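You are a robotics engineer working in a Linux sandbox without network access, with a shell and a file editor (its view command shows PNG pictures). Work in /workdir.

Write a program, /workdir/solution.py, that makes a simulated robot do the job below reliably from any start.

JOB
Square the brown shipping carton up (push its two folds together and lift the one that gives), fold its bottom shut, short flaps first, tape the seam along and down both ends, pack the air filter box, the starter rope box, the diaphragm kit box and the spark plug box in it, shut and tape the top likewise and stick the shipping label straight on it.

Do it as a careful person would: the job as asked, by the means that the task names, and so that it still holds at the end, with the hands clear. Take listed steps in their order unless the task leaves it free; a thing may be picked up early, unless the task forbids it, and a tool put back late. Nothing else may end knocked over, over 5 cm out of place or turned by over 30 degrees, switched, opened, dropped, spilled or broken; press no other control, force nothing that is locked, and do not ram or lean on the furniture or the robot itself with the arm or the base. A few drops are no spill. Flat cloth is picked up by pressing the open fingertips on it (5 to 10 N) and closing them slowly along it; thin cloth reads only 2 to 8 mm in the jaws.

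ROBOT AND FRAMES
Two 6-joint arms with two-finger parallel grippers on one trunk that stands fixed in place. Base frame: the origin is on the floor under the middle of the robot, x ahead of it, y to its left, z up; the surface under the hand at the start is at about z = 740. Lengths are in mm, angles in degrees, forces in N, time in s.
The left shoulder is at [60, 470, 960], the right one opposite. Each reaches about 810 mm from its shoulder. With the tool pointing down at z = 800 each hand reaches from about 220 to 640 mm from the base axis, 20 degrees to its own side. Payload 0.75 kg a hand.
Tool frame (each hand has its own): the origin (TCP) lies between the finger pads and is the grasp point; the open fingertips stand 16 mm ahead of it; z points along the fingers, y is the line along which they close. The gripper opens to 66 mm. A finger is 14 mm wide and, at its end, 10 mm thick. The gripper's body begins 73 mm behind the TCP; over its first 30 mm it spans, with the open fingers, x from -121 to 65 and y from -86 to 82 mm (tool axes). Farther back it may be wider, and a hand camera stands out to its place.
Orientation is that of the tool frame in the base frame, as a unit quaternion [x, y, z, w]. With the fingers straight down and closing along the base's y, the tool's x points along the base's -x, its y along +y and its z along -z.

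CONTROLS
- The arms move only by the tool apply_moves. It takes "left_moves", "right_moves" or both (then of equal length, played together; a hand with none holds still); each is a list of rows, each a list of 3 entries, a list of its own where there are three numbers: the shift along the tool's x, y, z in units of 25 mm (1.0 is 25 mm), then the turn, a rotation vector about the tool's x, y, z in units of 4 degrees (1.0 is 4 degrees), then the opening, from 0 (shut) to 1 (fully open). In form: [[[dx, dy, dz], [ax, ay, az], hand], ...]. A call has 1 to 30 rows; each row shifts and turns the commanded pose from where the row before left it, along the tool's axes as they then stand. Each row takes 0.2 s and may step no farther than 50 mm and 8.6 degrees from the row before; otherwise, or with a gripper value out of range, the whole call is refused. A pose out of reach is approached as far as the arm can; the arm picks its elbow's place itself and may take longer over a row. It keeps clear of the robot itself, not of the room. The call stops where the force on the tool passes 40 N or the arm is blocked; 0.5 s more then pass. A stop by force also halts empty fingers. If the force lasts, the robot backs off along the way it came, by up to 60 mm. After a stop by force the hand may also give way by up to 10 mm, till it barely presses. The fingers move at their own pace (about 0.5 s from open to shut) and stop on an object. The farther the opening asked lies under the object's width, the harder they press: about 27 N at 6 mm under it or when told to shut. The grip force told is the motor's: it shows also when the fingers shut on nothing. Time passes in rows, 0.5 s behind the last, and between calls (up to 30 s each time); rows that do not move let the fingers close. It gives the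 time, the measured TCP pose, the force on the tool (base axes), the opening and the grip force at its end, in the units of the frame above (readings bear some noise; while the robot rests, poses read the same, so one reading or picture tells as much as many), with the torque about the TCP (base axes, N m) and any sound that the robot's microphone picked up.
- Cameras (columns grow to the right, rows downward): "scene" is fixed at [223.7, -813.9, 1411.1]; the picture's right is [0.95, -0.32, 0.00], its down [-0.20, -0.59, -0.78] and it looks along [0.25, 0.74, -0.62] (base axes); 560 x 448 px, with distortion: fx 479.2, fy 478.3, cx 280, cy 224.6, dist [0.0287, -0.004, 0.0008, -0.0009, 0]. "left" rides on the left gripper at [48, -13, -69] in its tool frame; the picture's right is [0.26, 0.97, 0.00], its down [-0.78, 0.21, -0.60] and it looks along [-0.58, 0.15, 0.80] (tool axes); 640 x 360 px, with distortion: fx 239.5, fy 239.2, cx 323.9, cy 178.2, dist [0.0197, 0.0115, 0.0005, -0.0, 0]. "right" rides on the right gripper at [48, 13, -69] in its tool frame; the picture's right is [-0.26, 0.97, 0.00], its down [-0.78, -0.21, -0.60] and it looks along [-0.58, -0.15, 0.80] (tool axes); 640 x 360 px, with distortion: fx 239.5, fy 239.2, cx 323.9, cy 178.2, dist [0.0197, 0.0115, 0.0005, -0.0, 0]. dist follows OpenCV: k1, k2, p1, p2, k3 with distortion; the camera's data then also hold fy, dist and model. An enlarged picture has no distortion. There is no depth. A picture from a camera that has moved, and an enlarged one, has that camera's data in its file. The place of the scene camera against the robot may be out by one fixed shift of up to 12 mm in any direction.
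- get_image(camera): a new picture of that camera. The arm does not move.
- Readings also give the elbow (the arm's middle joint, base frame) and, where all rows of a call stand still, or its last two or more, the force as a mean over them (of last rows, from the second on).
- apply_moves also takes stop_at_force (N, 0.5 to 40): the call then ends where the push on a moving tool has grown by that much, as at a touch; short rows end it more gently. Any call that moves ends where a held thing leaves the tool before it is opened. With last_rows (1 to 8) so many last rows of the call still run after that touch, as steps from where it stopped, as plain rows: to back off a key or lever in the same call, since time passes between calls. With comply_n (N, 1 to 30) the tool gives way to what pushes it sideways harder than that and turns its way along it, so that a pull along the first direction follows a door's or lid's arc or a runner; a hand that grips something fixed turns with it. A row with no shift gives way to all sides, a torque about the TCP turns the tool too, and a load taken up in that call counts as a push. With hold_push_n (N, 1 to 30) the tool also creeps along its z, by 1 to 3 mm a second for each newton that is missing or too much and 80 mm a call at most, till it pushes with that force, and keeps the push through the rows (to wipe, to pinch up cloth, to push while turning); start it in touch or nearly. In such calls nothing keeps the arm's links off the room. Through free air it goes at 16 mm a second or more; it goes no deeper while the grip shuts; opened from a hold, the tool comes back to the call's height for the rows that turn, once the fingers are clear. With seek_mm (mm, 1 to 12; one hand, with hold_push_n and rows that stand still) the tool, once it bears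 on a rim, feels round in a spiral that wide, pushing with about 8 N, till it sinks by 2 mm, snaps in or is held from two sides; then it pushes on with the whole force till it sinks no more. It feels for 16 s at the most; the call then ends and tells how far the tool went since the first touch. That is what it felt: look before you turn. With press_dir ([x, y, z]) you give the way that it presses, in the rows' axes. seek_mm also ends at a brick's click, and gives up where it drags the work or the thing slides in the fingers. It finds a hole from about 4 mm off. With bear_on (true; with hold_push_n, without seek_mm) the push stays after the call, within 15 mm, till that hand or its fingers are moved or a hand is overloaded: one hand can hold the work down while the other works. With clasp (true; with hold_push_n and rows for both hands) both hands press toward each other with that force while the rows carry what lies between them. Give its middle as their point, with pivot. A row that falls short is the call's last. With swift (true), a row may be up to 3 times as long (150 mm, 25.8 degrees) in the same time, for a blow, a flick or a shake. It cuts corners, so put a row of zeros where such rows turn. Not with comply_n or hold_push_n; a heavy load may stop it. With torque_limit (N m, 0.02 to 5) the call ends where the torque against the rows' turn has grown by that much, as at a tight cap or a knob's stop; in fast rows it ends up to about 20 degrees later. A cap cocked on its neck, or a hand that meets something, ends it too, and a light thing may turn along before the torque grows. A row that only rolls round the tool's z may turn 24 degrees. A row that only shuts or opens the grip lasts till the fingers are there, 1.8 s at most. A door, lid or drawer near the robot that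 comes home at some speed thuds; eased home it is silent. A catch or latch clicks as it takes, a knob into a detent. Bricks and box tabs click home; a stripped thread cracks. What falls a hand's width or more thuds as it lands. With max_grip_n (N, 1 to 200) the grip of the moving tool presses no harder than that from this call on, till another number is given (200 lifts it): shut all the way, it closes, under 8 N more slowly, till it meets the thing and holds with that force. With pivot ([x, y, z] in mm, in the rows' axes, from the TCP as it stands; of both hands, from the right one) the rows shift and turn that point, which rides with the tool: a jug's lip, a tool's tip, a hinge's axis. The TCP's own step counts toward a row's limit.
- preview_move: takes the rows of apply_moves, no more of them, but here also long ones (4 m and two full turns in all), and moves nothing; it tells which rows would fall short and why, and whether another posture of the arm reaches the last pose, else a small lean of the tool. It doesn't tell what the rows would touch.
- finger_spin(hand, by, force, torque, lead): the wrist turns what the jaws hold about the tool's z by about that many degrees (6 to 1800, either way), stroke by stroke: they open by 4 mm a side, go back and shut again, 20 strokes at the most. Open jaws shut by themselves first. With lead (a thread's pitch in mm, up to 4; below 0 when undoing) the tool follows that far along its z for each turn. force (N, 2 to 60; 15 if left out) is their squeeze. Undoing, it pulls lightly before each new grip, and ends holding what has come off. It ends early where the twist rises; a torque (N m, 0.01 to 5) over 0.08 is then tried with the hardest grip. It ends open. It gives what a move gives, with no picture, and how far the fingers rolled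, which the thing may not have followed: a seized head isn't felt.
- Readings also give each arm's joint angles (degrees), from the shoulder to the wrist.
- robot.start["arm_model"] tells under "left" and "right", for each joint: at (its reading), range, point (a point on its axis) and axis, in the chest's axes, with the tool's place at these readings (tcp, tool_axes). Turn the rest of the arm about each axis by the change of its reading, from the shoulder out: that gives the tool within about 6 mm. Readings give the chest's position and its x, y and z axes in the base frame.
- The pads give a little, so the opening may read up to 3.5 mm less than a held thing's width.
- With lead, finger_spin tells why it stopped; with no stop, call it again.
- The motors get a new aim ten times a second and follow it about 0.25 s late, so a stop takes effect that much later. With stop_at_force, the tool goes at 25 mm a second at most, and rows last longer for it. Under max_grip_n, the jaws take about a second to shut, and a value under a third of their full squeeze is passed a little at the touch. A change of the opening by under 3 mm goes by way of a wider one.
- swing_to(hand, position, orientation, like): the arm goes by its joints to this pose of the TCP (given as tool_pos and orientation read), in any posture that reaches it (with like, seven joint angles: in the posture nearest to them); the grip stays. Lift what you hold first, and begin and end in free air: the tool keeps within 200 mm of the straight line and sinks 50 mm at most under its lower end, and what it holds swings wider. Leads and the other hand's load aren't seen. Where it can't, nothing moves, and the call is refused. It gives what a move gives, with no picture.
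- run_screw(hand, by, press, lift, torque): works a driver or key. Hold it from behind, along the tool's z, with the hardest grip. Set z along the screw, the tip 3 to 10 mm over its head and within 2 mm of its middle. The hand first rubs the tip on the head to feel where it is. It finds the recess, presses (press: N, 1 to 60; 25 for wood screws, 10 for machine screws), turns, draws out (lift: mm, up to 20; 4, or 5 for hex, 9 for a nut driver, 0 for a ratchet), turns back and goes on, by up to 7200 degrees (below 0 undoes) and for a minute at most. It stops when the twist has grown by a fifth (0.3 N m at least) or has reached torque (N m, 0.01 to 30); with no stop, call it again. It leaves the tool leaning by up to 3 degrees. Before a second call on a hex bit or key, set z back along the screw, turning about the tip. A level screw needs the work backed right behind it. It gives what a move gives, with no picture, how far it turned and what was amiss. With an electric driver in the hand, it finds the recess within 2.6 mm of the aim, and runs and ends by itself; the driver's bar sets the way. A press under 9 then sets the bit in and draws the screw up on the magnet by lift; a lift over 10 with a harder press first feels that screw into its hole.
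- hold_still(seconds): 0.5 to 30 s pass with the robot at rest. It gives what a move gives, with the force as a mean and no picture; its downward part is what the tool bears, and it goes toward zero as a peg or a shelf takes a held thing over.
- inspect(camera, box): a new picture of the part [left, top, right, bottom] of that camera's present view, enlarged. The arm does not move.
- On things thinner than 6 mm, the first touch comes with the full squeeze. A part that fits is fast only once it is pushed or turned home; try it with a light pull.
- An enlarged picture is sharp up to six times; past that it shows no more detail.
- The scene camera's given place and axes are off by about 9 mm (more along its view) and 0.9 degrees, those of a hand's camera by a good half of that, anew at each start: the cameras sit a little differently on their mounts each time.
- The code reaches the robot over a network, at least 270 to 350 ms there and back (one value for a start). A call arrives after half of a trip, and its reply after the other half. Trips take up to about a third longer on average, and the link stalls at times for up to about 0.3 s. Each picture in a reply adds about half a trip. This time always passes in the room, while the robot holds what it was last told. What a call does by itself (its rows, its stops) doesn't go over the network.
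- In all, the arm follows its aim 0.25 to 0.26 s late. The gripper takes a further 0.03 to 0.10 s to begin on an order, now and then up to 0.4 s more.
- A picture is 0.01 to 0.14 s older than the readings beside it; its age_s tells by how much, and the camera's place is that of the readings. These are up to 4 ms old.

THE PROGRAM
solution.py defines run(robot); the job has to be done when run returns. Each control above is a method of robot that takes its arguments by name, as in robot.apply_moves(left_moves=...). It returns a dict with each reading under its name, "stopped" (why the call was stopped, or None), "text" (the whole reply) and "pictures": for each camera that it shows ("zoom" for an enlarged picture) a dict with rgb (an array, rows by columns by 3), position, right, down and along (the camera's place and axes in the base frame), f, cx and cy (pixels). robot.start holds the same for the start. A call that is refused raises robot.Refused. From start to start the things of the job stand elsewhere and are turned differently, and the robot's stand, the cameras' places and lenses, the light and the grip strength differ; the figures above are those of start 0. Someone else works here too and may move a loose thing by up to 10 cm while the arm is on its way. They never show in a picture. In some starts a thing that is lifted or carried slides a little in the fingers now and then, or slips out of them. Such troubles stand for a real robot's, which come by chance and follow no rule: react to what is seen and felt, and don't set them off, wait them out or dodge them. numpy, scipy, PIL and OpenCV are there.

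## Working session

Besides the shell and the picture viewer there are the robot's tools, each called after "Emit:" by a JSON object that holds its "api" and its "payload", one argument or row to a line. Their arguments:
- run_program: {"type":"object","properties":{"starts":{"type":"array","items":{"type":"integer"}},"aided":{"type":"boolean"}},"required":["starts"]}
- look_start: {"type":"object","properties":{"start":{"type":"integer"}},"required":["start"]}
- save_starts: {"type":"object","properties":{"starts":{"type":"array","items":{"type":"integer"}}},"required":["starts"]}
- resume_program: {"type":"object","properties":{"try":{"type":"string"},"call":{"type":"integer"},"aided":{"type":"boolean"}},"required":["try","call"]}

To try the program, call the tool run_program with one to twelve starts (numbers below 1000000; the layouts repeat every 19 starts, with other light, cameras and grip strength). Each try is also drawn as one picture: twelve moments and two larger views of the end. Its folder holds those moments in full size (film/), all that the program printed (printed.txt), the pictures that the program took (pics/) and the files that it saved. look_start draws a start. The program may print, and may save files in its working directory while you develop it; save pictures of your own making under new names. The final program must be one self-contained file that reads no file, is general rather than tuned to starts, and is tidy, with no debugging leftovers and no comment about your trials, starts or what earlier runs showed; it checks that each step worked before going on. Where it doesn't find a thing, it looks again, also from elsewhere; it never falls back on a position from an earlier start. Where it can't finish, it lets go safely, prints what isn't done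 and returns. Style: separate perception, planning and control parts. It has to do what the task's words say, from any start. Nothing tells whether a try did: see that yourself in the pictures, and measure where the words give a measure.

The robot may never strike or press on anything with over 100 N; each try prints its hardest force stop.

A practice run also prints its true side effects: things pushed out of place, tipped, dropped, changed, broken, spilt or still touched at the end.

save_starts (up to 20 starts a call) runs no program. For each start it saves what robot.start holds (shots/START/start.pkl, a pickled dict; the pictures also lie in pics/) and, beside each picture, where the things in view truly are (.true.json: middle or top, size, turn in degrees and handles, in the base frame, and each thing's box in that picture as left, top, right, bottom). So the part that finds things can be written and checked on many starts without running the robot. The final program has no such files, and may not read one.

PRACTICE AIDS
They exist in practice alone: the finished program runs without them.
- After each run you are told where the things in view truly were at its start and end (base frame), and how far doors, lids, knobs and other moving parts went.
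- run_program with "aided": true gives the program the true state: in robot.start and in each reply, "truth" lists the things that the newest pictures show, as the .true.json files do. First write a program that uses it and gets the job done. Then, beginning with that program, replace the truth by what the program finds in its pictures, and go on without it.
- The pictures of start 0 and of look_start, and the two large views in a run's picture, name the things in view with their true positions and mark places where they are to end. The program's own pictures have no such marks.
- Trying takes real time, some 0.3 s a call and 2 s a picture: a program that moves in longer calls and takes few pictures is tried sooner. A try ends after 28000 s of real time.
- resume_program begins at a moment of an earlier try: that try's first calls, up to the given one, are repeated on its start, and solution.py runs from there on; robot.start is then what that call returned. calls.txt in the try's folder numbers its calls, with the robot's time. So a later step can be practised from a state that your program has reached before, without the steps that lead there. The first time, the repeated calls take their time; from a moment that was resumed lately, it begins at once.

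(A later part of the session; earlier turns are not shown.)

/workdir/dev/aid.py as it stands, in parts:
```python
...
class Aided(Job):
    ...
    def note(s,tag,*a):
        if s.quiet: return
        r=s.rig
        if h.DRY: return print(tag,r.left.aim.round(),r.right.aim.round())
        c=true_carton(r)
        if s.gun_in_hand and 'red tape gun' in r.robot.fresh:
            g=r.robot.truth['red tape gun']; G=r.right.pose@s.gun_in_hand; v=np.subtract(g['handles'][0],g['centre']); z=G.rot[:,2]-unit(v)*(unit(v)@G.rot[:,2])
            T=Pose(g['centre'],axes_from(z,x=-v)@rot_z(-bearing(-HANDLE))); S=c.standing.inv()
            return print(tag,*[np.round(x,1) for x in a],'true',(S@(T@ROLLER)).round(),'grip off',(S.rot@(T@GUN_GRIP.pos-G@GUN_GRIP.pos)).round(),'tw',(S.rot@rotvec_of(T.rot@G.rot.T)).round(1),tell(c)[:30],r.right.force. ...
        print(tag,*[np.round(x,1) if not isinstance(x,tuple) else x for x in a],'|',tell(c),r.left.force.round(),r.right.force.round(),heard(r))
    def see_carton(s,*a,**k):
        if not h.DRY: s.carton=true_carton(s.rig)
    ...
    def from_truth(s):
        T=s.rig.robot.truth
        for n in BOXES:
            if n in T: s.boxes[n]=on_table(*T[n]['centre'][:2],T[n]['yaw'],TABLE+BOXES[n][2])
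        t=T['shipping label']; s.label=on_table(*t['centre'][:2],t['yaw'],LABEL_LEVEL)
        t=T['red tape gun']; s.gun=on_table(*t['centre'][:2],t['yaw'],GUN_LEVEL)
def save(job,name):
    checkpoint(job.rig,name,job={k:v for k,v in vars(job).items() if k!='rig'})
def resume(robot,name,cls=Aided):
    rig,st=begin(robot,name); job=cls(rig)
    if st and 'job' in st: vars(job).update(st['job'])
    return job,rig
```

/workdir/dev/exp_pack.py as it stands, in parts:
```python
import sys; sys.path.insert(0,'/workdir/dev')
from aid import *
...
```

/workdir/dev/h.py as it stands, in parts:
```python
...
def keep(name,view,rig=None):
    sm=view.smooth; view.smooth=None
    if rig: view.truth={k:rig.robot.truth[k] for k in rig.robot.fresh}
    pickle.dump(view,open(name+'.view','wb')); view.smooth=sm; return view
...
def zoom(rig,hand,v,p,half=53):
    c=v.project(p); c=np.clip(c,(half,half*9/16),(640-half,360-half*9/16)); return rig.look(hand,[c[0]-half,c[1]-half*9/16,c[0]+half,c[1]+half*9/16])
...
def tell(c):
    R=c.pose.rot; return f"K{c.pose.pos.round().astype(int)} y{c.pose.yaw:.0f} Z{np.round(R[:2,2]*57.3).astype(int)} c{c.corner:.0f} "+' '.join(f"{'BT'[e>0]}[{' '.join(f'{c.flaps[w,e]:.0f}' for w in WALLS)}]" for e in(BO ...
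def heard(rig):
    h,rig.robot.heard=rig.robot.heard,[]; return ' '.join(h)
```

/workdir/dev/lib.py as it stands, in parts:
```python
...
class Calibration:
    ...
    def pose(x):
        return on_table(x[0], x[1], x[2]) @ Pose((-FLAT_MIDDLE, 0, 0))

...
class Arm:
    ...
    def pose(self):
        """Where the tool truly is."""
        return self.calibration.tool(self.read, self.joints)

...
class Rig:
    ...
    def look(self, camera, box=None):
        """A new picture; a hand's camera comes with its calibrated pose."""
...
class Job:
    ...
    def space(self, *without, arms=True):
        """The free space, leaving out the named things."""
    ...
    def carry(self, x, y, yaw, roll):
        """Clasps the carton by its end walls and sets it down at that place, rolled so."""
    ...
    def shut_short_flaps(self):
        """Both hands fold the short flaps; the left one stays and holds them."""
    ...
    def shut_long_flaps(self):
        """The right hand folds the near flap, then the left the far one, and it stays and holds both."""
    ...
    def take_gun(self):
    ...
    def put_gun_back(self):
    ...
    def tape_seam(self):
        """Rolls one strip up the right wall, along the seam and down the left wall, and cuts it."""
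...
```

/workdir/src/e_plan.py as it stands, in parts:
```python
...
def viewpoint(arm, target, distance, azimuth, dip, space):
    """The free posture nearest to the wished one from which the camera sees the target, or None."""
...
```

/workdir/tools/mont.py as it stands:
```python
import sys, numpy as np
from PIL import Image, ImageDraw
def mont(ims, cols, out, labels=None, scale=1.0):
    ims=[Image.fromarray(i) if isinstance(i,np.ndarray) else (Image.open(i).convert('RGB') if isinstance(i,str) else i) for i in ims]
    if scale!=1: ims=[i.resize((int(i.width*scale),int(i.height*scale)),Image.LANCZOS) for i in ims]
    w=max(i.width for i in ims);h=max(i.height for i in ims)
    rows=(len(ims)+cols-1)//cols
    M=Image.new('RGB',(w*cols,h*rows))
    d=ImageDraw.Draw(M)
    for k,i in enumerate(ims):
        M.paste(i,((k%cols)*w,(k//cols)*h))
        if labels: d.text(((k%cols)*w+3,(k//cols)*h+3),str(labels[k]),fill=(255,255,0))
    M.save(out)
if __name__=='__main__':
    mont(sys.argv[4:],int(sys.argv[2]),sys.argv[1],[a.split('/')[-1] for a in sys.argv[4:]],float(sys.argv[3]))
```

View /workdir/runs/051_start14/film.png

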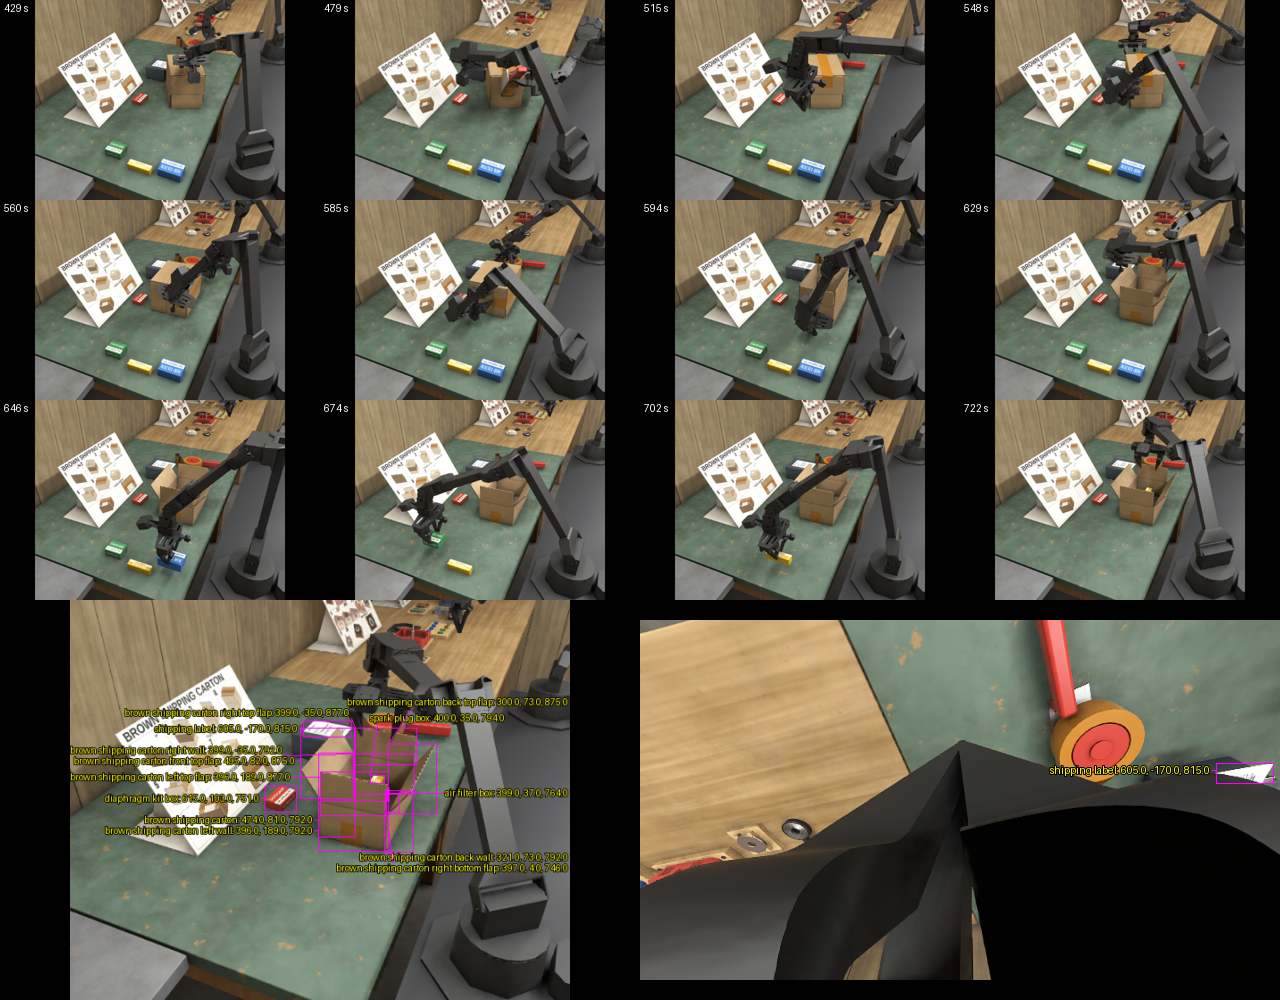

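```bash
cd /workdir; ls runs/051_start14/pics/*.png | grep -v scene; python3 tools/mont.py v/a.png 3 0.9 $(ls runs/051_start14/pics/*.png | grep -v scene)
```

```text
runs/051_start14/pics/266_right.png
runs/051_start14/pics/268_left.png
runs/051_start14/pics/324_left.png
runs/051_start14/pics/338_left.png
runs/051_start14/pics/354_left.png
```

View /workdir/v/a.png

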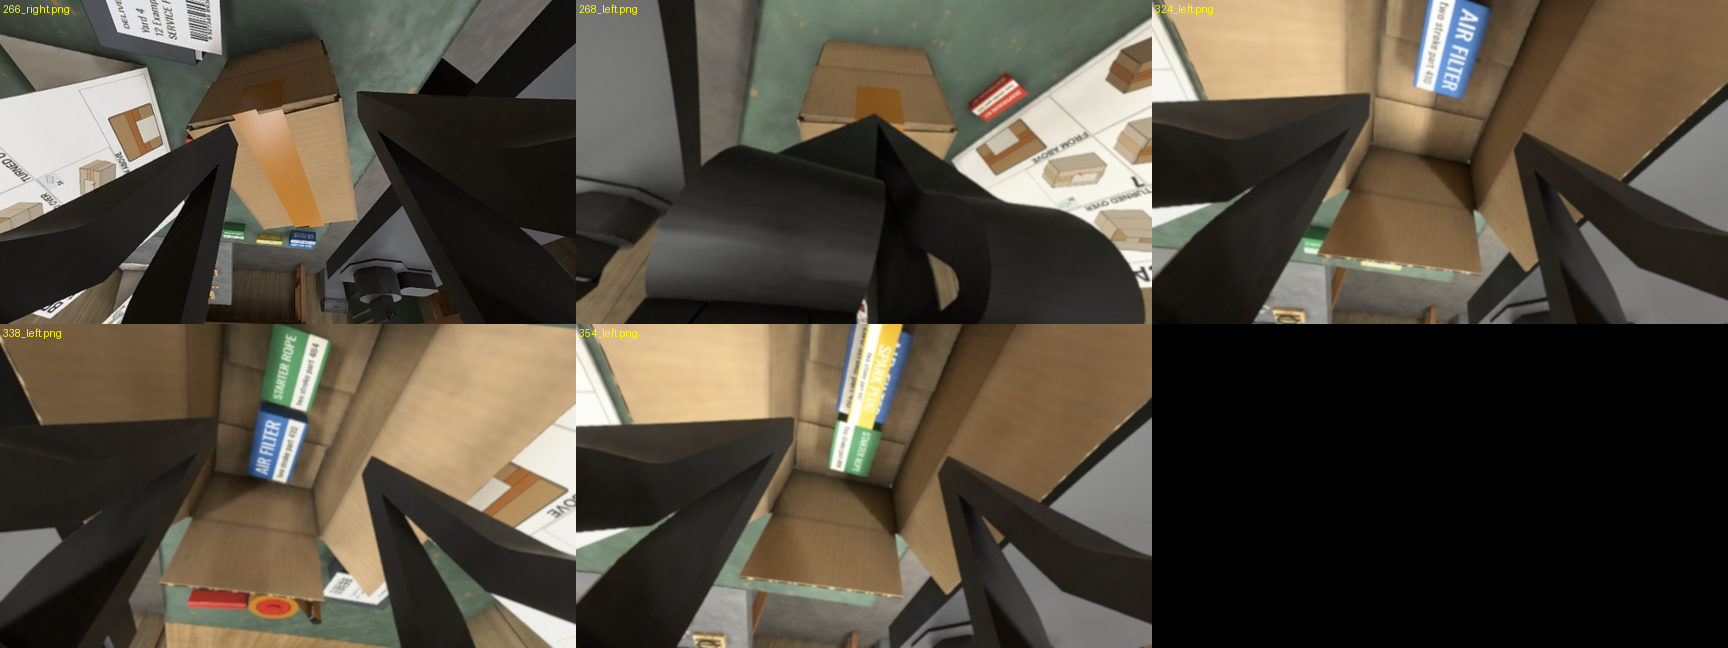

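```bash
cd /workdir; cat > solution.py <<'E'
import sys; sys.path.insert(0,'/workdir/dev')
from aid import *
def run(robot):
    job,rig=resume(robot,'packed3'); job.quiet=True
    job.carry(432,-38,-62,0); job.see_carton(); print(tell(job.carton)); save(job,'spot2')
    job.shut_short_flaps(); job.quiet=False; job.note('short'); job.shut_long_flaps(); job.note('long'); job.see_carton(); job.from_truth(); job.boxes={k:v for k,v in job.boxes.items() if k.startswith('dia')}
    job.take_gun(); save(job,'gun3'); job.quiet=True; job.tape_seam(); print(heard(rig)); job.put_gun_back(); job.see_carton(); print(tell(job.carton),rig.robot.truth['red tape gun']['centre'])
    save(job,'taped3')
    for k,(d,az,dip) in enumerate(((260,60,30),(230,20,70))):
        job.go('right',viewpoint(rig.right,job.label.pos,d,az,dip,job.space()),66); v=keep(f'lab{k}',rig.look('right'),rig); zoom(rig,'right',v,job.label.pos,110)
    job.go('right',viewpoint(rig.right,job.carton.pose.pos,300,100,55,job.space())); keep('v1',rig.look('right'),rig)
E
cd dev; python3 dry.py 051_start14 packed3 2>&1 | tail -3
```

```text
  File "/workdir/dev/lib.py", line 778, in move
    raise Failure(f"the {hand} hand cannot reach along its way to {paths[hand][-1].pos.round()}")
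lib.Failure: the right hand cannot reach along its way to [ 514. -177. 1057.]
```

Emit:
{"api": "resume_program", "payload": {
  "try": "051_start14",
  "call": 305,
  "aided": true
}}

```text
start 14: the program crashed; ended at 878 s after 55 calls; force stops 0; side effects: parcel front top is still touched; parcel gun is still touched; parcel gun does not stay where it was left; picture: runs/052_start14/film.png
truly, at the start (base frame, mm): brown shipping carton middle [405.0, 55.0, 742.0], turned -90.0 degrees; air filter box middle [289.0, 320.0, 757.0], turned -90.0 degrees; brown shipping carton inside top [360.0, 55.0, 818.0], turned -90.0 degrees; starter rope box middle [523.0, 217.0, 755.0], turned -177.0 degrees; diaphragm kit box middle [615.0, 103.0, 751.0], turned -94.0 degrees; spark plug box middle [427.0, 308.0, 753.0], turned 22.0 degrees; shipping label middle [605.0, -170.0, 815.0], turned -90.0 degrees; brown shipping carton back bottom flap middle [316.0, -95.0, 751.0], turned to 0.0 degrees (shut 90.0, open 0.0); brown shipping carton back wall middle [405.0, -95.0, 751.0], turned to 178.0 degrees (shut 90.0, open 0.0); brown shipping carton back top flap middle [494.0, -95.0, 751.0], turned to 0.0 degrees (shut 90.0, open 0.0); brown shipping carton front bottom flap middle [316.0, 55.0, 742.0], turned to 0.0 degrees (shut 90.0, open 0.0); brown shipping carton left bottom flap middle [320.0, 90.0, 748.0], turned to 0.0 degrees (shut 90.0, open 0.0); brown shipping carton left wall middle [405.0, 90.0, 748.0], turned to 2.0 degrees (shut 90.0, open 0.0); brown shipping carton front top flap middle [494.0, 55.0, 742.0], turned to 0.0 degrees (shut 90.0, open 0.0); brown shipping carton left top flap middle [490.0, 90.0, 748.0],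 turned to 0.0 degrees (shut 90.0, open 0.0); red tape gun middle [449.0, -346.0, 769.0], turned 10.0 degrees
truly, at the end (base frame, mm): brown shipping carton middle [509.0, -5.0, 792.0], turned -66.0 degrees; diaphragm kit box middle [615.0, 103.0, 751.0], turned -94.0 degrees; shipping label middle [605.0, -170.0, 815.0], turned -90.0 degrees; brown shipping carton left top flap middle [411.0, 28.0, 839.0], turned to 90.0 degrees (shut 90.0, open 0.0); brown shipping carton front top flap middle [474.0, -20.0, 843.0], turned to 90.3 degrees (shut 90.0, open 0.0); red tape gun middle [361.0, 150.0, 916.0], turned -62.0 degrees; brown shipping carton left wall middle [394.0, 62.0, 792.0], turned to 87.5 degrees (shut 90.0, open 0.0); brown shipping carton back top flap middle [406.0, -58.0, 843.0], turned to 90.2 degrees (shut 90.0, open 0.0); brown shipping carton left bottom flap middle [411.0, 28.0, 745.0], turned to 89.7 degrees (shut 90.0, open 0.0); brown shipping carton front bottom flap middle [474.0, -21.0, 742.0], turned to 90.0 degrees (shut 90.0, open 0.0); brown shipping carton right top flap middle [469.0, -107.0, 839.0], turned to 90.0 degrees (shut 90.0, open 0.0); brown shipping carton back bottom flap middle [406.0, -58.0, 742.0], turned to 90.0 degrees (shut 90.0, open 0.0); brown shipping carton back wall middle [371.0, -74.0, 792.0], turned to 92.5 degrees (shut 90.0, open 0.0); brown shipping carton right bottom flap middle [469.0, -107.0, 745.0], turned to 89.7 degrees (shut 90.0, open 0.0); brown shipping carton right wall middle [486.0, -141.0, 792.0], turned to 87.5 degrees (shut 90.0, open 0.0); label feeder middle [631.0, -170.0, 777.0], turned -90.0 degrees
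truly, parts that move: brown shipping carton back bottom flap turns from 90 (shut) to 0 (open) degrees: 0 at the start, 0 to 90.3 on the way, 90 at the end; brown shipping carton back wall turns from 90 (shut) to 0 (open) degrees: 178 at the start, 92.5 to 178 on the way, 92.5 at the end; brown shipping carton back top flap turns from 90 (shut) to 0 (open) degrees: 0 at the start, -40.9 to 90.4 on the way, 90.2 at the end; brown shipping carton front bottom flap turns from 90 (shut) to 0 (open) degrees: 0 at the start, 0 to 90.3 on the way, 90 at the end; brown shipping carton left bottom flap turns from 90 (shut) to 0 (open) degrees: 0 at the start, 0 to 90 on the way, 89.7 at the end; brown shipping carton left wall turns from 90 (shut) to 0 (open) degrees: 2 at the start, 2 to 87.5 on the way, 87.5 at the end; brown shipping carton front top flap turns from 90 (shut) to 0 (open) degrees: 0 at the start, -41.4 to 90.3 on the way, 90.3 at the end; brown shipping carton left top flap turns from 90 (shut) to 0 (open) degrees: 0 at the start, 0 to 110.5 on the way, 90 at the end
resumed 051_start14/ck_packed3.pkl
K[436 -38 792] y-65 Z[0 0] c88 B[90 90 90 90] T[0 -0 -33 -32]
CK spot2 052_start14 call 317 t 753.4
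short | K[439 -41 792] y-66 Z[0 0] c88 B[90 90 90 90] T[110 93 -33 -32] [-8.  9.  4.] [ 1. -0. -3.] 
near | K[441 -40 792] y-66 Z[0 0] c88 B[90 90 90 90] T[110 93 -33 90] [-3.  3.  3.] [-0. -0. 11.] 
long | K[440 -39 792] y-66 Z[0 0] c88 B[90 90 90 90] T[90 90 90 90] [-1.  0. 23.] [ 3.  4. -2.] 
CK gun3 052_start14 call 345 t 832.5
Traceback (most recent call last):
  File "solution.py", line 7, in run
    job.take_gun(); save(job,'gun3'); job.quiet=True; job.tape_seam(); print(heard(rig)); job.put_gun_back(); job.see_carton(); print(tell(job.carton),rig.robot.truth['red tape gun']['centre'])
                                                      ~~~~~~~~~~~~~^^
  File "/workdir/dev/lib.py", line 1358, in tape_seam
    rig.move(right=[key(wall, low, 52), key(-side - 6, low, 52)], step=6)
    ~~~~~~~~^^^^^^^^^^^^^^^^^^^^^^^^^^^^^^^^^^^^^^^^^^^^^^^^^^^^^^^^^^^^^
  File "/workdir/dev/lib.py", line 778, in move
    raise Failure(f"the {hand} hand cannot reach along its way to {paths[hand][-1].pos.round()}")
lib.Failure: the right hand cannot reach along its way to [338. 212. 933.]
```

```bash
cd /workdir; ls; wc -l src/*.py dev/h.py dev/aid.py; cat src/a_geometry.py
```

```text
dev
pics
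runs
shots
solution.py
src
start0
tools
v
  308 src/a_geometry.py
  253 src/b_camera.py
  250 src/d_control.py
  346 src/e_plan.py
  240 src/f_job.py
   87 dev/h.py
   29 dev/aid.py
 1513 total
"""Squares up, tapes, packs, shuts and labels a shipping carton with two arms.

Parts: geometry and kinematics, perception, control, planning, and the job's steps.
Lengths are in mm, angles in degrees, forces in N; places are in the base frame.
"""
import itertools
import re

import cv2
import numpy as np
from scipy.ndimage import map_coordinates
from scipy.optimize import least_squares
from scipy.spatial.distance import cdist
from scipy.spatial.transform import Rotation


class Failure(Exception):
    """A step could not be finished."""


# ======================================================================================
# Geometry and kinematics
# ======================================================================================

TABLE = 740.0
HANDS = ("left", "right")
SIDE = {"left": 1, "right": -1}
X, Y, UP = np.eye(3)
POINTING_DOWN = np.diag([-1.0, 1.0, -1.0])
JOINT_RANGE = np.array([[-175, 175], [-104, 70], [2, 178], [-175, 175], [-105, 126], [-175, 175]], float)
ELBOW_OFFSET, UPPER_ARM, FOREARM, WRIST_TO_TCP = 59.5, 300.0, 300.0, 199.7
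UPRIGHT_WRIST = np.array([0, 0, 90, 0, 80, 0], float)
FULL_OPENING = 66.0
TIP = 16.0


def vec(*values):
    return np.array(values, float)


def unit(v):
    return np.asarray(v, float) / np.linalg.norm(v)


def cosd(a):
    return np.cos(np.radians(a))


def sind(a):
    return np.sin(np.radians(a))


def bearing(v):
    return float(np.degrees(np.arctan2(v[1], v[0])))


def wrap(angle, period=360.0):
    return (angle + period / 2) % period - period / 2


def rot_x(a):
    c, s = cosd(a), sind(a)
    return np.array([[1, 0, 0], [0, c, -s], [0, s, c]])


def rot_y(a):
    c, s = cosd(a), sind(a)
    return np.array([[c, 0, s], [0, 1, 0], [-s, 0, c]])


def rot_z(a):
    c, s = cosd(a), sind(a)
    return np.array([[c, -s, 0], [s, c, 0], [0, 0, 1]])


def rot_of(rotvec):
    return cv2.Rodrigues(np.radians(np.asarray(rotvec, float)))[0]


def rotvec_of(rot):
    return np.degrees(Rotation.from_matrix(rot).as_rotvec())


def axes_from(z, x=None, y=None):
    """Axes with z as given, and x or y as near to the given direction as can be."""
    z = unit(z)
    if y is None:
        y = np.cross(z, x)
    x = unit(np.cross(y, z))
    return np.column_stack([x, np.cross(z, x), z])


class Pose:
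    """A place and three axes (the columns of rot)."""

    def __init__(self, pos=(0, 0, 0), rot=np.eye(3)):
        self.pos, self.rot = np.array(pos, float), np.array(rot, float)

    def __matmul__(self, other):
        if isinstance(other, Pose):
            return Pose(self.pos + self.rot @ other.pos, self.rot @ other.rot)
        return np.asarray(other, float) @ self.rot.T + self.pos

    def inv(self):
        return Pose(-self.rot.T @ self.pos, self.rot.T)

    def shifted(self, by):
        return Pose(self.pos + by, self.rot)

    def advanced(self, by):
        return self.shifted(by * self.rot[:, 2])

    def toward(self, other, part):
        turn = rot_of(part * rotvec_of(self.rot.T @ other.rot))
        return Pose(self.pos + part * (other.pos - self.pos), self.rot @ turn)

    def gap(self, other):
        """Distance and angle to another pose."""
        return np.linalg.norm(other.pos - self.pos), np.linalg.norm(rotvec_of(self.rot.T @ other.rot))

    @property
    def yaw(self):
        return bearing(self.rot[:, 0])


def on_table(x, y, yaw=0.0, z=TABLE):
    return Pose((x, y, z), rot_z(yaw))


def corners(half):
    return np.array(list(itertools.product((-1, 1), repeat=3))) * half


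def off_block(points, pose, half):
    """How far the points are outside a block with those half sizes; below 0 inside it."""
    over = np.abs((points - pose.pos) @ pose.rot) - half
    return np.linalg.norm(np.maximum(over, 0), axis=-1) + np.minimum(over.max(-1), 0)


def shoulder(hand):
    return vec(60, 470 * SIDE[hand], 960)


def arm_points(hand, q):
    """Elbow, wrist and tool pose at these joint angles."""
    s = -SIDE[hand]
    rot = rot_z(s * q[0]) @ rot_y(q[1])
    elbow = shoulder(hand) + rot @ vec(ELBOW_OFFSET, 0, UPPER_ARM)
    rot = rot @ rot_y(q[2])
    wrist = elbow + FOREARM * rot[:, 2]
    rot = rot @ rot_z(s * q[3]) @ rot_y(q[4]) @ rot_z(s * q[5])
    return elbow, wrist, Pose(wrist + WRIST_TO_TCP * rot[:, 2], rot)


def forward(hand, q):
    return arm_points(hand, q)[2]


def joint_axes(hand, q):
    """A point on each joint's axis, and the axes."""
    s = -SIDE[hand]
    elbow, wrist, tool = arm_points(hand, q)
    across = rot_z(s * q[0])[:, 1]
    fore = rot_z(s * q[0]) @ rot_y(q[1] + q[2]) @ rot_z(s * q[3])
    return (np.array([shoulder(hand), shoulder(hand), elbow, wrist, wrist, wrist]),
            np.array([s * UP, across, across, s * fore[:, 2], fore[:, 1], s * tool.rot[:, 2]]))


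def joint_torques(hand, q, point, force):
    """The joints' torques (N m) that a force at that point makes."""
    origins, axes = joint_axes(hand, q)
    return (np.cross(point - origins, force) * axes).sum(1) / 1000


def postures(hand, pose):
    """Both sets of joint angles (wrist flipped or not) that give the pose, whatever the ranges."""
    s = -SIDE[hand]
    wrist = pose.pos - WRIST_TO_TCP * pose.rot[:, 2] - shoulder(hand)
    out, upper = np.hypot(wrist[0], wrist[1]), np.hypot(ELBOW_OFFSET, UPPER_ARM)
    cos_bend = (wrist @ wrist - upper ** 2 - FOREARM ** 2) / (2 * upper * FOREARM)
    if abs(cos_bend) > 1:
        return []
    bend, lead = np.degrees(np.arccos(cos_bend)), bearing((UPPER_ARM, ELBOW_OFFSET))
    q1, q3 = bearing(wrist), bend + lead
    q2 = bearing((wrist[2], out)) - bearing((upper + FOREARM * cos_bend, FOREARM * sind(bend))) - lead
    m = (rot_z(q1) @ rot_y(q2 + q3)).T @ pose.rot
    q5 = np.degrees(np.arccos(np.clip(m[2, 2], -1, 1)))
    return [vec(s * q1, q2, q3, s * bearing(k * m[:, 2]), k * q5, s * bearing((-k * m[2, 0], k * m[2, 1])))
            for k in (1, -1)]


def joint_room(q):
    """How far the joints are from the ends of their ranges; a nearly straight arm counts as an end."""
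    return min(np.minimum(q - JOINT_RANGE[:, 0], JOINT_RANGE[:, 1] - q).min(), q[2] - 20)


def inverse(hand, pose, near=UPRIGHT_WRIST, room=0.0):
    """The reachable posture nearest to the given one, or None."""
    found = [q for q in postures(hand, pose) if joint_room(q) >= room]
    return min(found, key=lambda q: np.abs(q - near)[3:].sum(), default=None)


def line(start, *goals, step=30.0, turn=6.0):
    """Poses along straight lines through the goals, in steps of at most that length and turn."""
    path = []
    for goal in goals:
        distance, angle = start.gap(goal)
        count = max(1, int(np.ceil(max(distance / step, angle / turn) - 1e-6)))
        path += [start.toward(goal, k / count) for k in range(1, count + 1)]
        start = goal
    return path


def joint_line(hand, start, goal, step=36.0, turn=7.0):
    """Joint angles along a straight line in joint space, in steps that keep the tool to those limits."""
    fine = np.linspace(start, goal, 25)
    poses = [forward(hand, q) for q in fine]
    cost = np.cumsum([0] + [max(np.divide(a.gap(b), (step, turn))) + 1e-6 for a, b in zip(poses, poses[1:])])
    parts = np.interp(np.linspace(0, cost[-1], int(np.ceil(cost[-1])) + 1), cost, np.linspace(0, 1, 25))
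    return [start + part * (goal - start) for part in parts[1:]]


# The carton's measures, from hinge to hinge: half its length and width, the card's thickness,
# and for the long and the short flaps how far their hinges are from the middle.
HALF_LENGTH, HALF_WIDTH, CARD, FLAP = 110.0, 75.0, 3.5, 76.2
LONG_HINGE, SHORT_HINGE = 50.8, 46.8
HALF_OUTSIDE = vec(HALF_LENGTH + CARD, HALF_WIDTH + CARD, LONG_HINGE + CARD / 2)
WALLS, BOTTOM, TOP = ("left", "right", "front", "back"), -1, 1


class Carton:
    """The carton in axes at its middle: x toward the right wall, y toward the front wall, z toward the top.

    The corner angle is 0 when it is flat and 90 when it is square; a flap's is 0 when open and 90 when shut.
    """

    def __init__(self, pose, corner=90.0, flaps=None):
        self.pose, self.corner = pose, corner
        self.flaps = {**{(wall, end): 0.0 for wall in WALLS for end in (BOTTOM, TOP)}, **(flaps or {})}

    @staticmethod
    def lying(front, corner):
        """The carton that lies on its front wall, whose middle is at that place on the table."""
        middle = (HALF_WIDTH * cosd(corner), 0, CARD + HALF_WIDTH * sind(corner))
        return Carton(front @ Pose(middle, rot_x(-90)), corner)

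    def wall(self, name):
        """Axes in the middle of a wall's card, with y toward the top and z outward."""
        across = vec(cosd(self.corner), -sind(self.corner), 0)
        if name in ("left", "right"):
            middle, outward = vec(HALF_LENGTH, 0, 0), np.cross(UP, across)
        else:
            middle, outward = -HALF_WIDTH * across, vec(0, 1, 0)
        sign = 1 if name in ("right", "front") else -1
        return self.pose @ Pose(sign * (middle + outward * CARD / 2), axes_from(sign * outward, y=UP))

    def flap(self, name, end, angle=None):
        """Axes in the middle of a flap's hinge, with y toward its free edge and z outward."""
        hinge = SHORT_HINGE if name in ("left", "right") else LONG_HINGE
        angle = self.flaps[name, end] if angle is None else angle
        return self.wall(name) @ Pose((0, end * hinge, 0), rot_z(90 - 90 * end) @ rot_x(-angle))

    def panels(self):
        """Each wall and flap by name: the axes in its middle, and its half sizes."""
        found = {}
        for name in WALLS:
            half, hinge = (HALF_WIDTH, SHORT_HINGE) if name in ("left", "right") else (HALF_LENGTH, LONG_HINGE)
            found[name] = self.wall(name), vec(half, hinge, CARD / 2)
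            for end in (BOTTOM, TOP):
                found[name, end] = self.flap(name, end) @ Pose((0, FLAP / 2, 0)), vec(half - 2, FLAP / 2, CARD / 2)
        return found

    def points(self):
        """The corners of all its panels."""
        return np.concatenate([pose @ corners(half) for pose, half in self.panels().values()])

    def moved(self, pose):
        return Carton(pose, self.corner, self.flaps)

    @property
    def upper_end(self):
        return TOP if self.pose.rot[2, 2] > 0 else BOTTOM

    @property
    def standing(self):
        """Level axes in the middle of the carton that stands on one of its ends."""
        return Pose(self.pose.pos, rot_z(self.pose.yaw))

    def upper_flaps(self):
        """The flaps of the upper end, by where they are as seen from the robot."""
        end = self.upper_end
        far, near = ("front", "back") if end == TOP else ("back", "front")
        return {"left": ("left", end), "right": ("right", end), "far": (far, end), "near": (near, end)}

    def set_upper(self, **angles):
        self.flaps.update({self.upper_flaps()[place]: angle for place, angle in angles.items()})


# The tape gun, in axes at its middle as it lies: x from the handle to the roller, y toward the roll.
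GUN_LEVEL, GUN_WEIGHT = TABLE + 29, 4.5
GUN_MASS_CENTRE, ROLL, ROLL_RADIUS, ROLLER, ROLLER_RADIUS = vec(30, 0, 0), vec(35.5, 8.5, 0), 55.0, vec(141.5, -51, 0), 12.0
HANDLE, HANDLE_HALF = vec(-88.5, -17, 0), vec(65, 11, 15)

# Half sizes of the boxes, and of the label, whose y points along it into its feeder.
BOXES = {"air filter box": vec(42, 28, 17), "starter rope box": vec(33, 27, 15),
         "diaphragm kit box": vec(36, 24, 11), "spark plug box": vec(44, 13, 13)}
LABEL_LEVEL, LABEL_HALF = TABLE + 75, vec(38, 57, 0)
FEEDER, FEEDER_HALF = vec(0, 26, -37.5), vec(60, 59, 37.5)
```

```bash
cd /workdir; cat src/d_control.py
```

```text
# ======================================================================================
# Control
# ======================================================================================

# The joints' stiffness (N m a degree), their friction (degrees), and the sag and added friction
# (degrees) that come with each metre of the arm's overhang.
STIFFNESS = vec(1.3, 4.6, 4.8, 0.65, 1.5, 0.15)
FRICTION = vec(0.17, 0.12, 0.34, 0.2, 0.22, 0.19)
SAG, LOAD_FRICTION = vec(0, 1.22, 0.85, 2.72, 1.35, 0), vec(0, 0.77, 0.24, 0, 0, 0)
SHOULDER, ELBOW, ARM_WEIGHT, SHOULDER_TORQUE = 1, 2, 10.5, 15.0
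ROW_STEP, ROW_TURN, ROWS_PER_CALL = 49.0, 8.4, 30


class Stopped(Failure):
    """The robot ended a move early."""


class Arm:
    """One arm: takes true poses and turns them into rows for the robot."""

    def __init__(self, hand, start):
        self.hand, self.calibration = hand, Calibration(hand)
        self.update(start)
        self.ordered = self.read          # the pose that the robot has been told
        self.aim = self.joints.copy()     # the true joint angles that are wanted
        self.lean = np.zeros(6)           # the share of each joint's friction that the order makes up for
        self.trim = np.zeros(6)           # what the order adds for sag that the model misses
        self.contact = TIP * UP           # the point, in tool axes, with which it pushes
        self.push = np.zeros(3)           # the force with which it pushes there
        self.weight = None                # a held thing's centre of mass in tool axes, and its weight
        self.load = ()                    # points on the held thing, in tool axes
        self.opening = min(self.width, FULL_OPENING)

    def update(self, reply):
        def value(name):
            return reply[f"{self.hand}_{name}"]

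        self.read = Pose(value("tool_pos"), Rotation.from_quat(value("orientation")).as_matrix())
        self.joints = np.delete(np.array(value("joint angles"), float), 2)
        self.force = np.array(reply.get(f"{self.hand}_mean force", value("contact_force")), float)
        self.width = float(value("width"))

    def set_calibration(self, calibration):
        self.aim = self.aim + calibration.joint_zero - self.calibration.joint_zero
        self.calibration = calibration

    def pose_at(self, q):
        return forward(self.hand, q).shifted(self.calibration.base_shift)

    @property
    def pose(self):
        """Where the tool truly is."""
        return self.calibration.tool(self.read, self.joints)

    @property
    def touch(self):
        """Where the point with which it pushes truly is."""
        return self.pose @ self.contact

    @property
    def goal(self):
        """Where the tool is wanted."""
        return self.pose_at(self.aim)

    def solve(self, pose, near=None, room=1.5):
        """True joint angles for a true pose, or None."""
        near = self.aim if near is None else near
        found = [q for q in postures(self.hand, pose.shifted(-self.calibration.base_shift))
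                 if joint_room(q - self.calibration.joint_zero) >= room]
        return min(found, key=lambda q: np.abs(q - near)[3:].sum(), default=None)

    def trace(self, path, near=None, room=1.5):
        """Joint angles along a path of poses, or None if a pose is out of reach or the wrist would flip."""
        track = [self.aim if near is None else near]
        for pose in path:
            q = self.solve(pose, track[-1], room)
            if q is None or np.abs(q - track[-1]).max() > 70:
                return None
            track.append(q)
        return track[1:]

    def burden(self, q):
        """For each joint, the arm's own overhang (m) and the torque that a held thing asks."""
        elbow, wrist, tool = arm_points(self.hand, q)
        overhang = sum(joint_torques(self.hand, q, point, weight * UP) * (np.arange(6) < count)
                       for point, weight, count in ((elbow, 0.8, 2), (wrist, 1.0, 3), (tool.pos, 0.7, 6)))
        middle, weight = self.weight or (np.zeros(3), 0.0)
        return overhang, joint_torques(self.hand, q, tool @ middle, weight * UP)

    def strain(self, q):
        """The torque that the shoulder bears, as a part of the most that it can lift."""
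        overhang, held = self.burden(q)
        return -(ARM_WEIGHT * overhang[SHOULDER] + held[SHOULDER]) / SHOULDER_TORQUE

    def order_for(self, q, last):
        """The pose to order so that the joints, with their sag and friction, go from last to q."""
        self.lean = np.where(np.abs(q - last) > 0.1, np.sign(q - last), self.lean)
        self.aim = q
        overhang, held = self.burden(q)
        motors = q - self.calibration.joint_zero + self.trim + SAG * overhang
        motors += self.lean * (FRICTION + LOAD_FRICTION * np.abs(overhang))
        motors += (held + joint_torques(self.hand, q, forward(self.hand, q) @ self.contact, self.push)) / STIFFNESS
        return forward(self.hand, np.clip(motors, JOINT_RANGE[:, 0] + 0.3, JOINT_RANGE[:, 1] - 0.3))

    def rows_needed(self, start, goal):
        """A strained shoulder and a nearly straight elbow can only move slowly."""
        return max((start[SHOULDER] - goal[SHOULDER]) / (1.0 if self.strain(start) > 0.9 else 6.0),
                   abs(goal[ELBOW] - start[ELBOW]) / np.interp(start[ELBOW], (40, 90), (2.5, 9.0)))

    def row_to(self, pose):
        step = self.ordered.inv() @ pose
        self.ordered = pose
        return [(step.pos / 25).tolist(), (rotvec_of(step.rot) / 4).tolist(), float(np.clip(self.opening / FULL_OPENING, 0, 1))]

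    @property
    def stand(self):
        """The true joint angles."""
        q = self.solve(self.pose, self.joints, room=-30)
        return self.joints + self.calibration.joint_zero if q is None else q


class Rig:
    """Both arms, the cameras and the microphone."""

    def __init__(self, robot):
        self.robot = robot
        self.arms = {hand: Arm(hand, robot.start) for hand in HANDS}
        self.left, self.right = self.arms["left"], self.arms["right"]
        self.reply, self.sounds = robot.start, []

    def take(self, reply):
        self.reply = reply
        for arm in self.arms.values():
            arm.update(reply)
        for sounds in re.findall(r"^heard: (.*)$", reply["text"], re.MULTILINE):
            self.sounds += re.findall(r"\w+", sounds)
        return reply

    def play(self, tracks, openings=None, pushes=None, **options):
        """Runs joint tracks together, each with its pushes; all three go by hand.

        A stop also slackens the other arm, so that is told its order again. After a stop by
        force of an arm that is stretched out, where friction reads as force, it goes on.
        """
        for hand, opening in (openings or {}).items():
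            self.arms[hand].opening = opening
        count = max(len(track) for track in tracks.values())
        stations = [{self.arms[hand]: (track[min(k, len(track) - 1)], pushes[hand][k] if pushes else np.zeros(3))
                     for hand, track in tracks.items()} for k in range(count)]
        for _ in range(4):
            stopped, reached = self.send(stations, options)
            if not stopped:
                return
            stations = stations[reached:]
            for arm in self.arms.values():
                if arm.hand not in tracks:
                    self.send([{arm: (arm.aim, arm.push)}], {})
            if "passed its limit" not in stopped or all(arm.aim[ELBOW] > 80 for arm in stations[0]):
                break
        raise Stopped(stopped)

    def send(self, stations, options):
        """Sends the rows for the stations. Gives the reason of a stop, or None, and the station it was bound for."""
        arms = list(stations[0])
        orders, bound_for = {arm: [arm.ordered] for arm in arms}, [0]
        last = {arm: arm.aim if arm.push.any() else arm.stand for arm in arms}
        for k, station in enumerate(stations):
            ends, parts = {}, 1
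            for arm, (q, push) in station.items():
                slow, arm.push = arm.rows_needed(arm.aim, q), push
                ends[arm] = arm.order_for(q, last[arm])
                last[arm] = np.where(np.abs(q - last[arm]) > 0.1, q, last[arm])
                parts = max(parts, int(max(slow, *np.divide(orders[arm][-1].gap(ends[arm]), (ROW_STEP, ROW_TURN)))) + 1)
            bound_for += [k] * parts
            for arm in arms:
                orders[arm] += [orders[arm][-1].toward(ends[arm], part / parts) for part in range(1, parts + 1)]
        for first in range(0, len(bound_for) - 1, ROWS_PER_CALL):
            moves = {f"{arm.hand}_moves": [arm.row_to(pose) for pose in orders[arm][first + 1:first + 1 + ROWS_PER_CALL]]
                     for arm in arms}
            reply = self.take(self.robot.apply_moves(**moves, **options))
            stopped = reply["stopped"] or next((f"{key}: {reply[key]}" for key in reply if "out of reach" in key), None)
            if stopped:
                row = re.search(r"row (\d+)", stopped)
                k = min(first + (int(row.group(1)) if row else ROWS_PER_CALL), len(bound_for) - 1)
                for arm in self.arms.values():
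                    arm.ordered = arm.read if "measured one" in stopped else orders[arm][k] if arm in arms else arm.ordered
                for arm in arms:
                    arm.aim, arm.push = arm.stand, np.zeros(3)
                return stopped, bound_for[k]
        return None, len(stations)

    def anchor(self, hand):
        """In free air, tells the robot its present order outright, since rows only tell changes."""
        arm = self.arms[hand]
        self.take(self.robot.swing_to(hand=hand, position=arm.ordered.pos.tolist(), like=np.insert(arm.joints, 2, 0).tolist(),
                                      orientation=Rotation.from_matrix(arm.ordered.rot).as_quat().tolist()))

    def move(self, step=20.0, turn=6.0, openings=None, **stations):
        """Moves the named hands together along straight lines through their stations.

        A station is a pose, or a pose and the force with which the hand pushes there.
        """
        keys = {hand: [(self.arms[hand].goal, self.arms[hand].push)] +
                [key if isinstance(key, tuple) else (key, np.zeros(3)) for key in stations[hand]] for hand in stations}
        paths, pushes = {hand: [] for hand in keys}, {hand: [] for hand in keys}
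        for k in range(1, len(next(iter(keys.values())))):
            count = max(len(line(keys[hand][k - 1][0], keys[hand][k][0], step=step, turn=turn)) for hand in keys)
            for hand in keys:
                (start, before), (end, after) = keys[hand][k - 1:k + 1]
                paths[hand] += [start.toward(end, part / count) for part in range(1, count + 1)]
                pushes[hand] += list(np.linspace(before, after, count + 1)[1:])
        tracks = {hand: self.arms[hand].trace(path) for hand, path in paths.items()}
        for hand, track in tracks.items():
            if track is None:
                raise Failure(f"the {hand} hand cannot reach along its way to {paths[hand][-1].pos.round()}")
        self.play(tracks, openings, pushes)

    def grip(self, hand, opening, rows=4, **options):
        """Opens or shuts the fingers and gives their opening."""
        arm = self.arms[hand]
        self.play({hand: [arm.aim] * rows}, {hand: opening}, {hand: [arm.push] * rows}, **options)
        return arm.width

    def settle(self, *hands, within=1.5, tries=3):
        """In free air, trims the orders till the tools are where they are wanted."""
        for _ in range(tries):
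            off = [self.arms[h] for h in hands if max(np.divide(self.arms[h].pose.gap(self.arms[h].goal), (1, 0.5))) > within]
            if not off:
                return
            for arm in off:
                arm.trim = arm.trim + 0.6 * np.clip(arm.aim - arm.stand, -3, 3)
            self.play({arm.hand: [arm.aim] for arm in off})

    def wait(self, seconds):
        self.take(self.robot.hold_still(seconds=seconds))

    def look(self, camera, box=None):
        """A new picture; a hand's camera comes with its calibrated pose."""
        if box is None:
            reply = self.robot.get_image(camera=camera)
        else:
            reply = self.robot.inspect(camera=camera, box=[int(v) for v in box])
        view = View(next(iter(reply["pictures"].values())))
        if camera in self.arms:
            arm = self.arms[camera]
            view.hand, view.read, view.joints, view.tool, view.opening = camera, arm.read, arm.joints, arm.pose, arm.width
            view.pose = arm.calibration.camera(view.told, arm.read, arm.joints)
        return view
```

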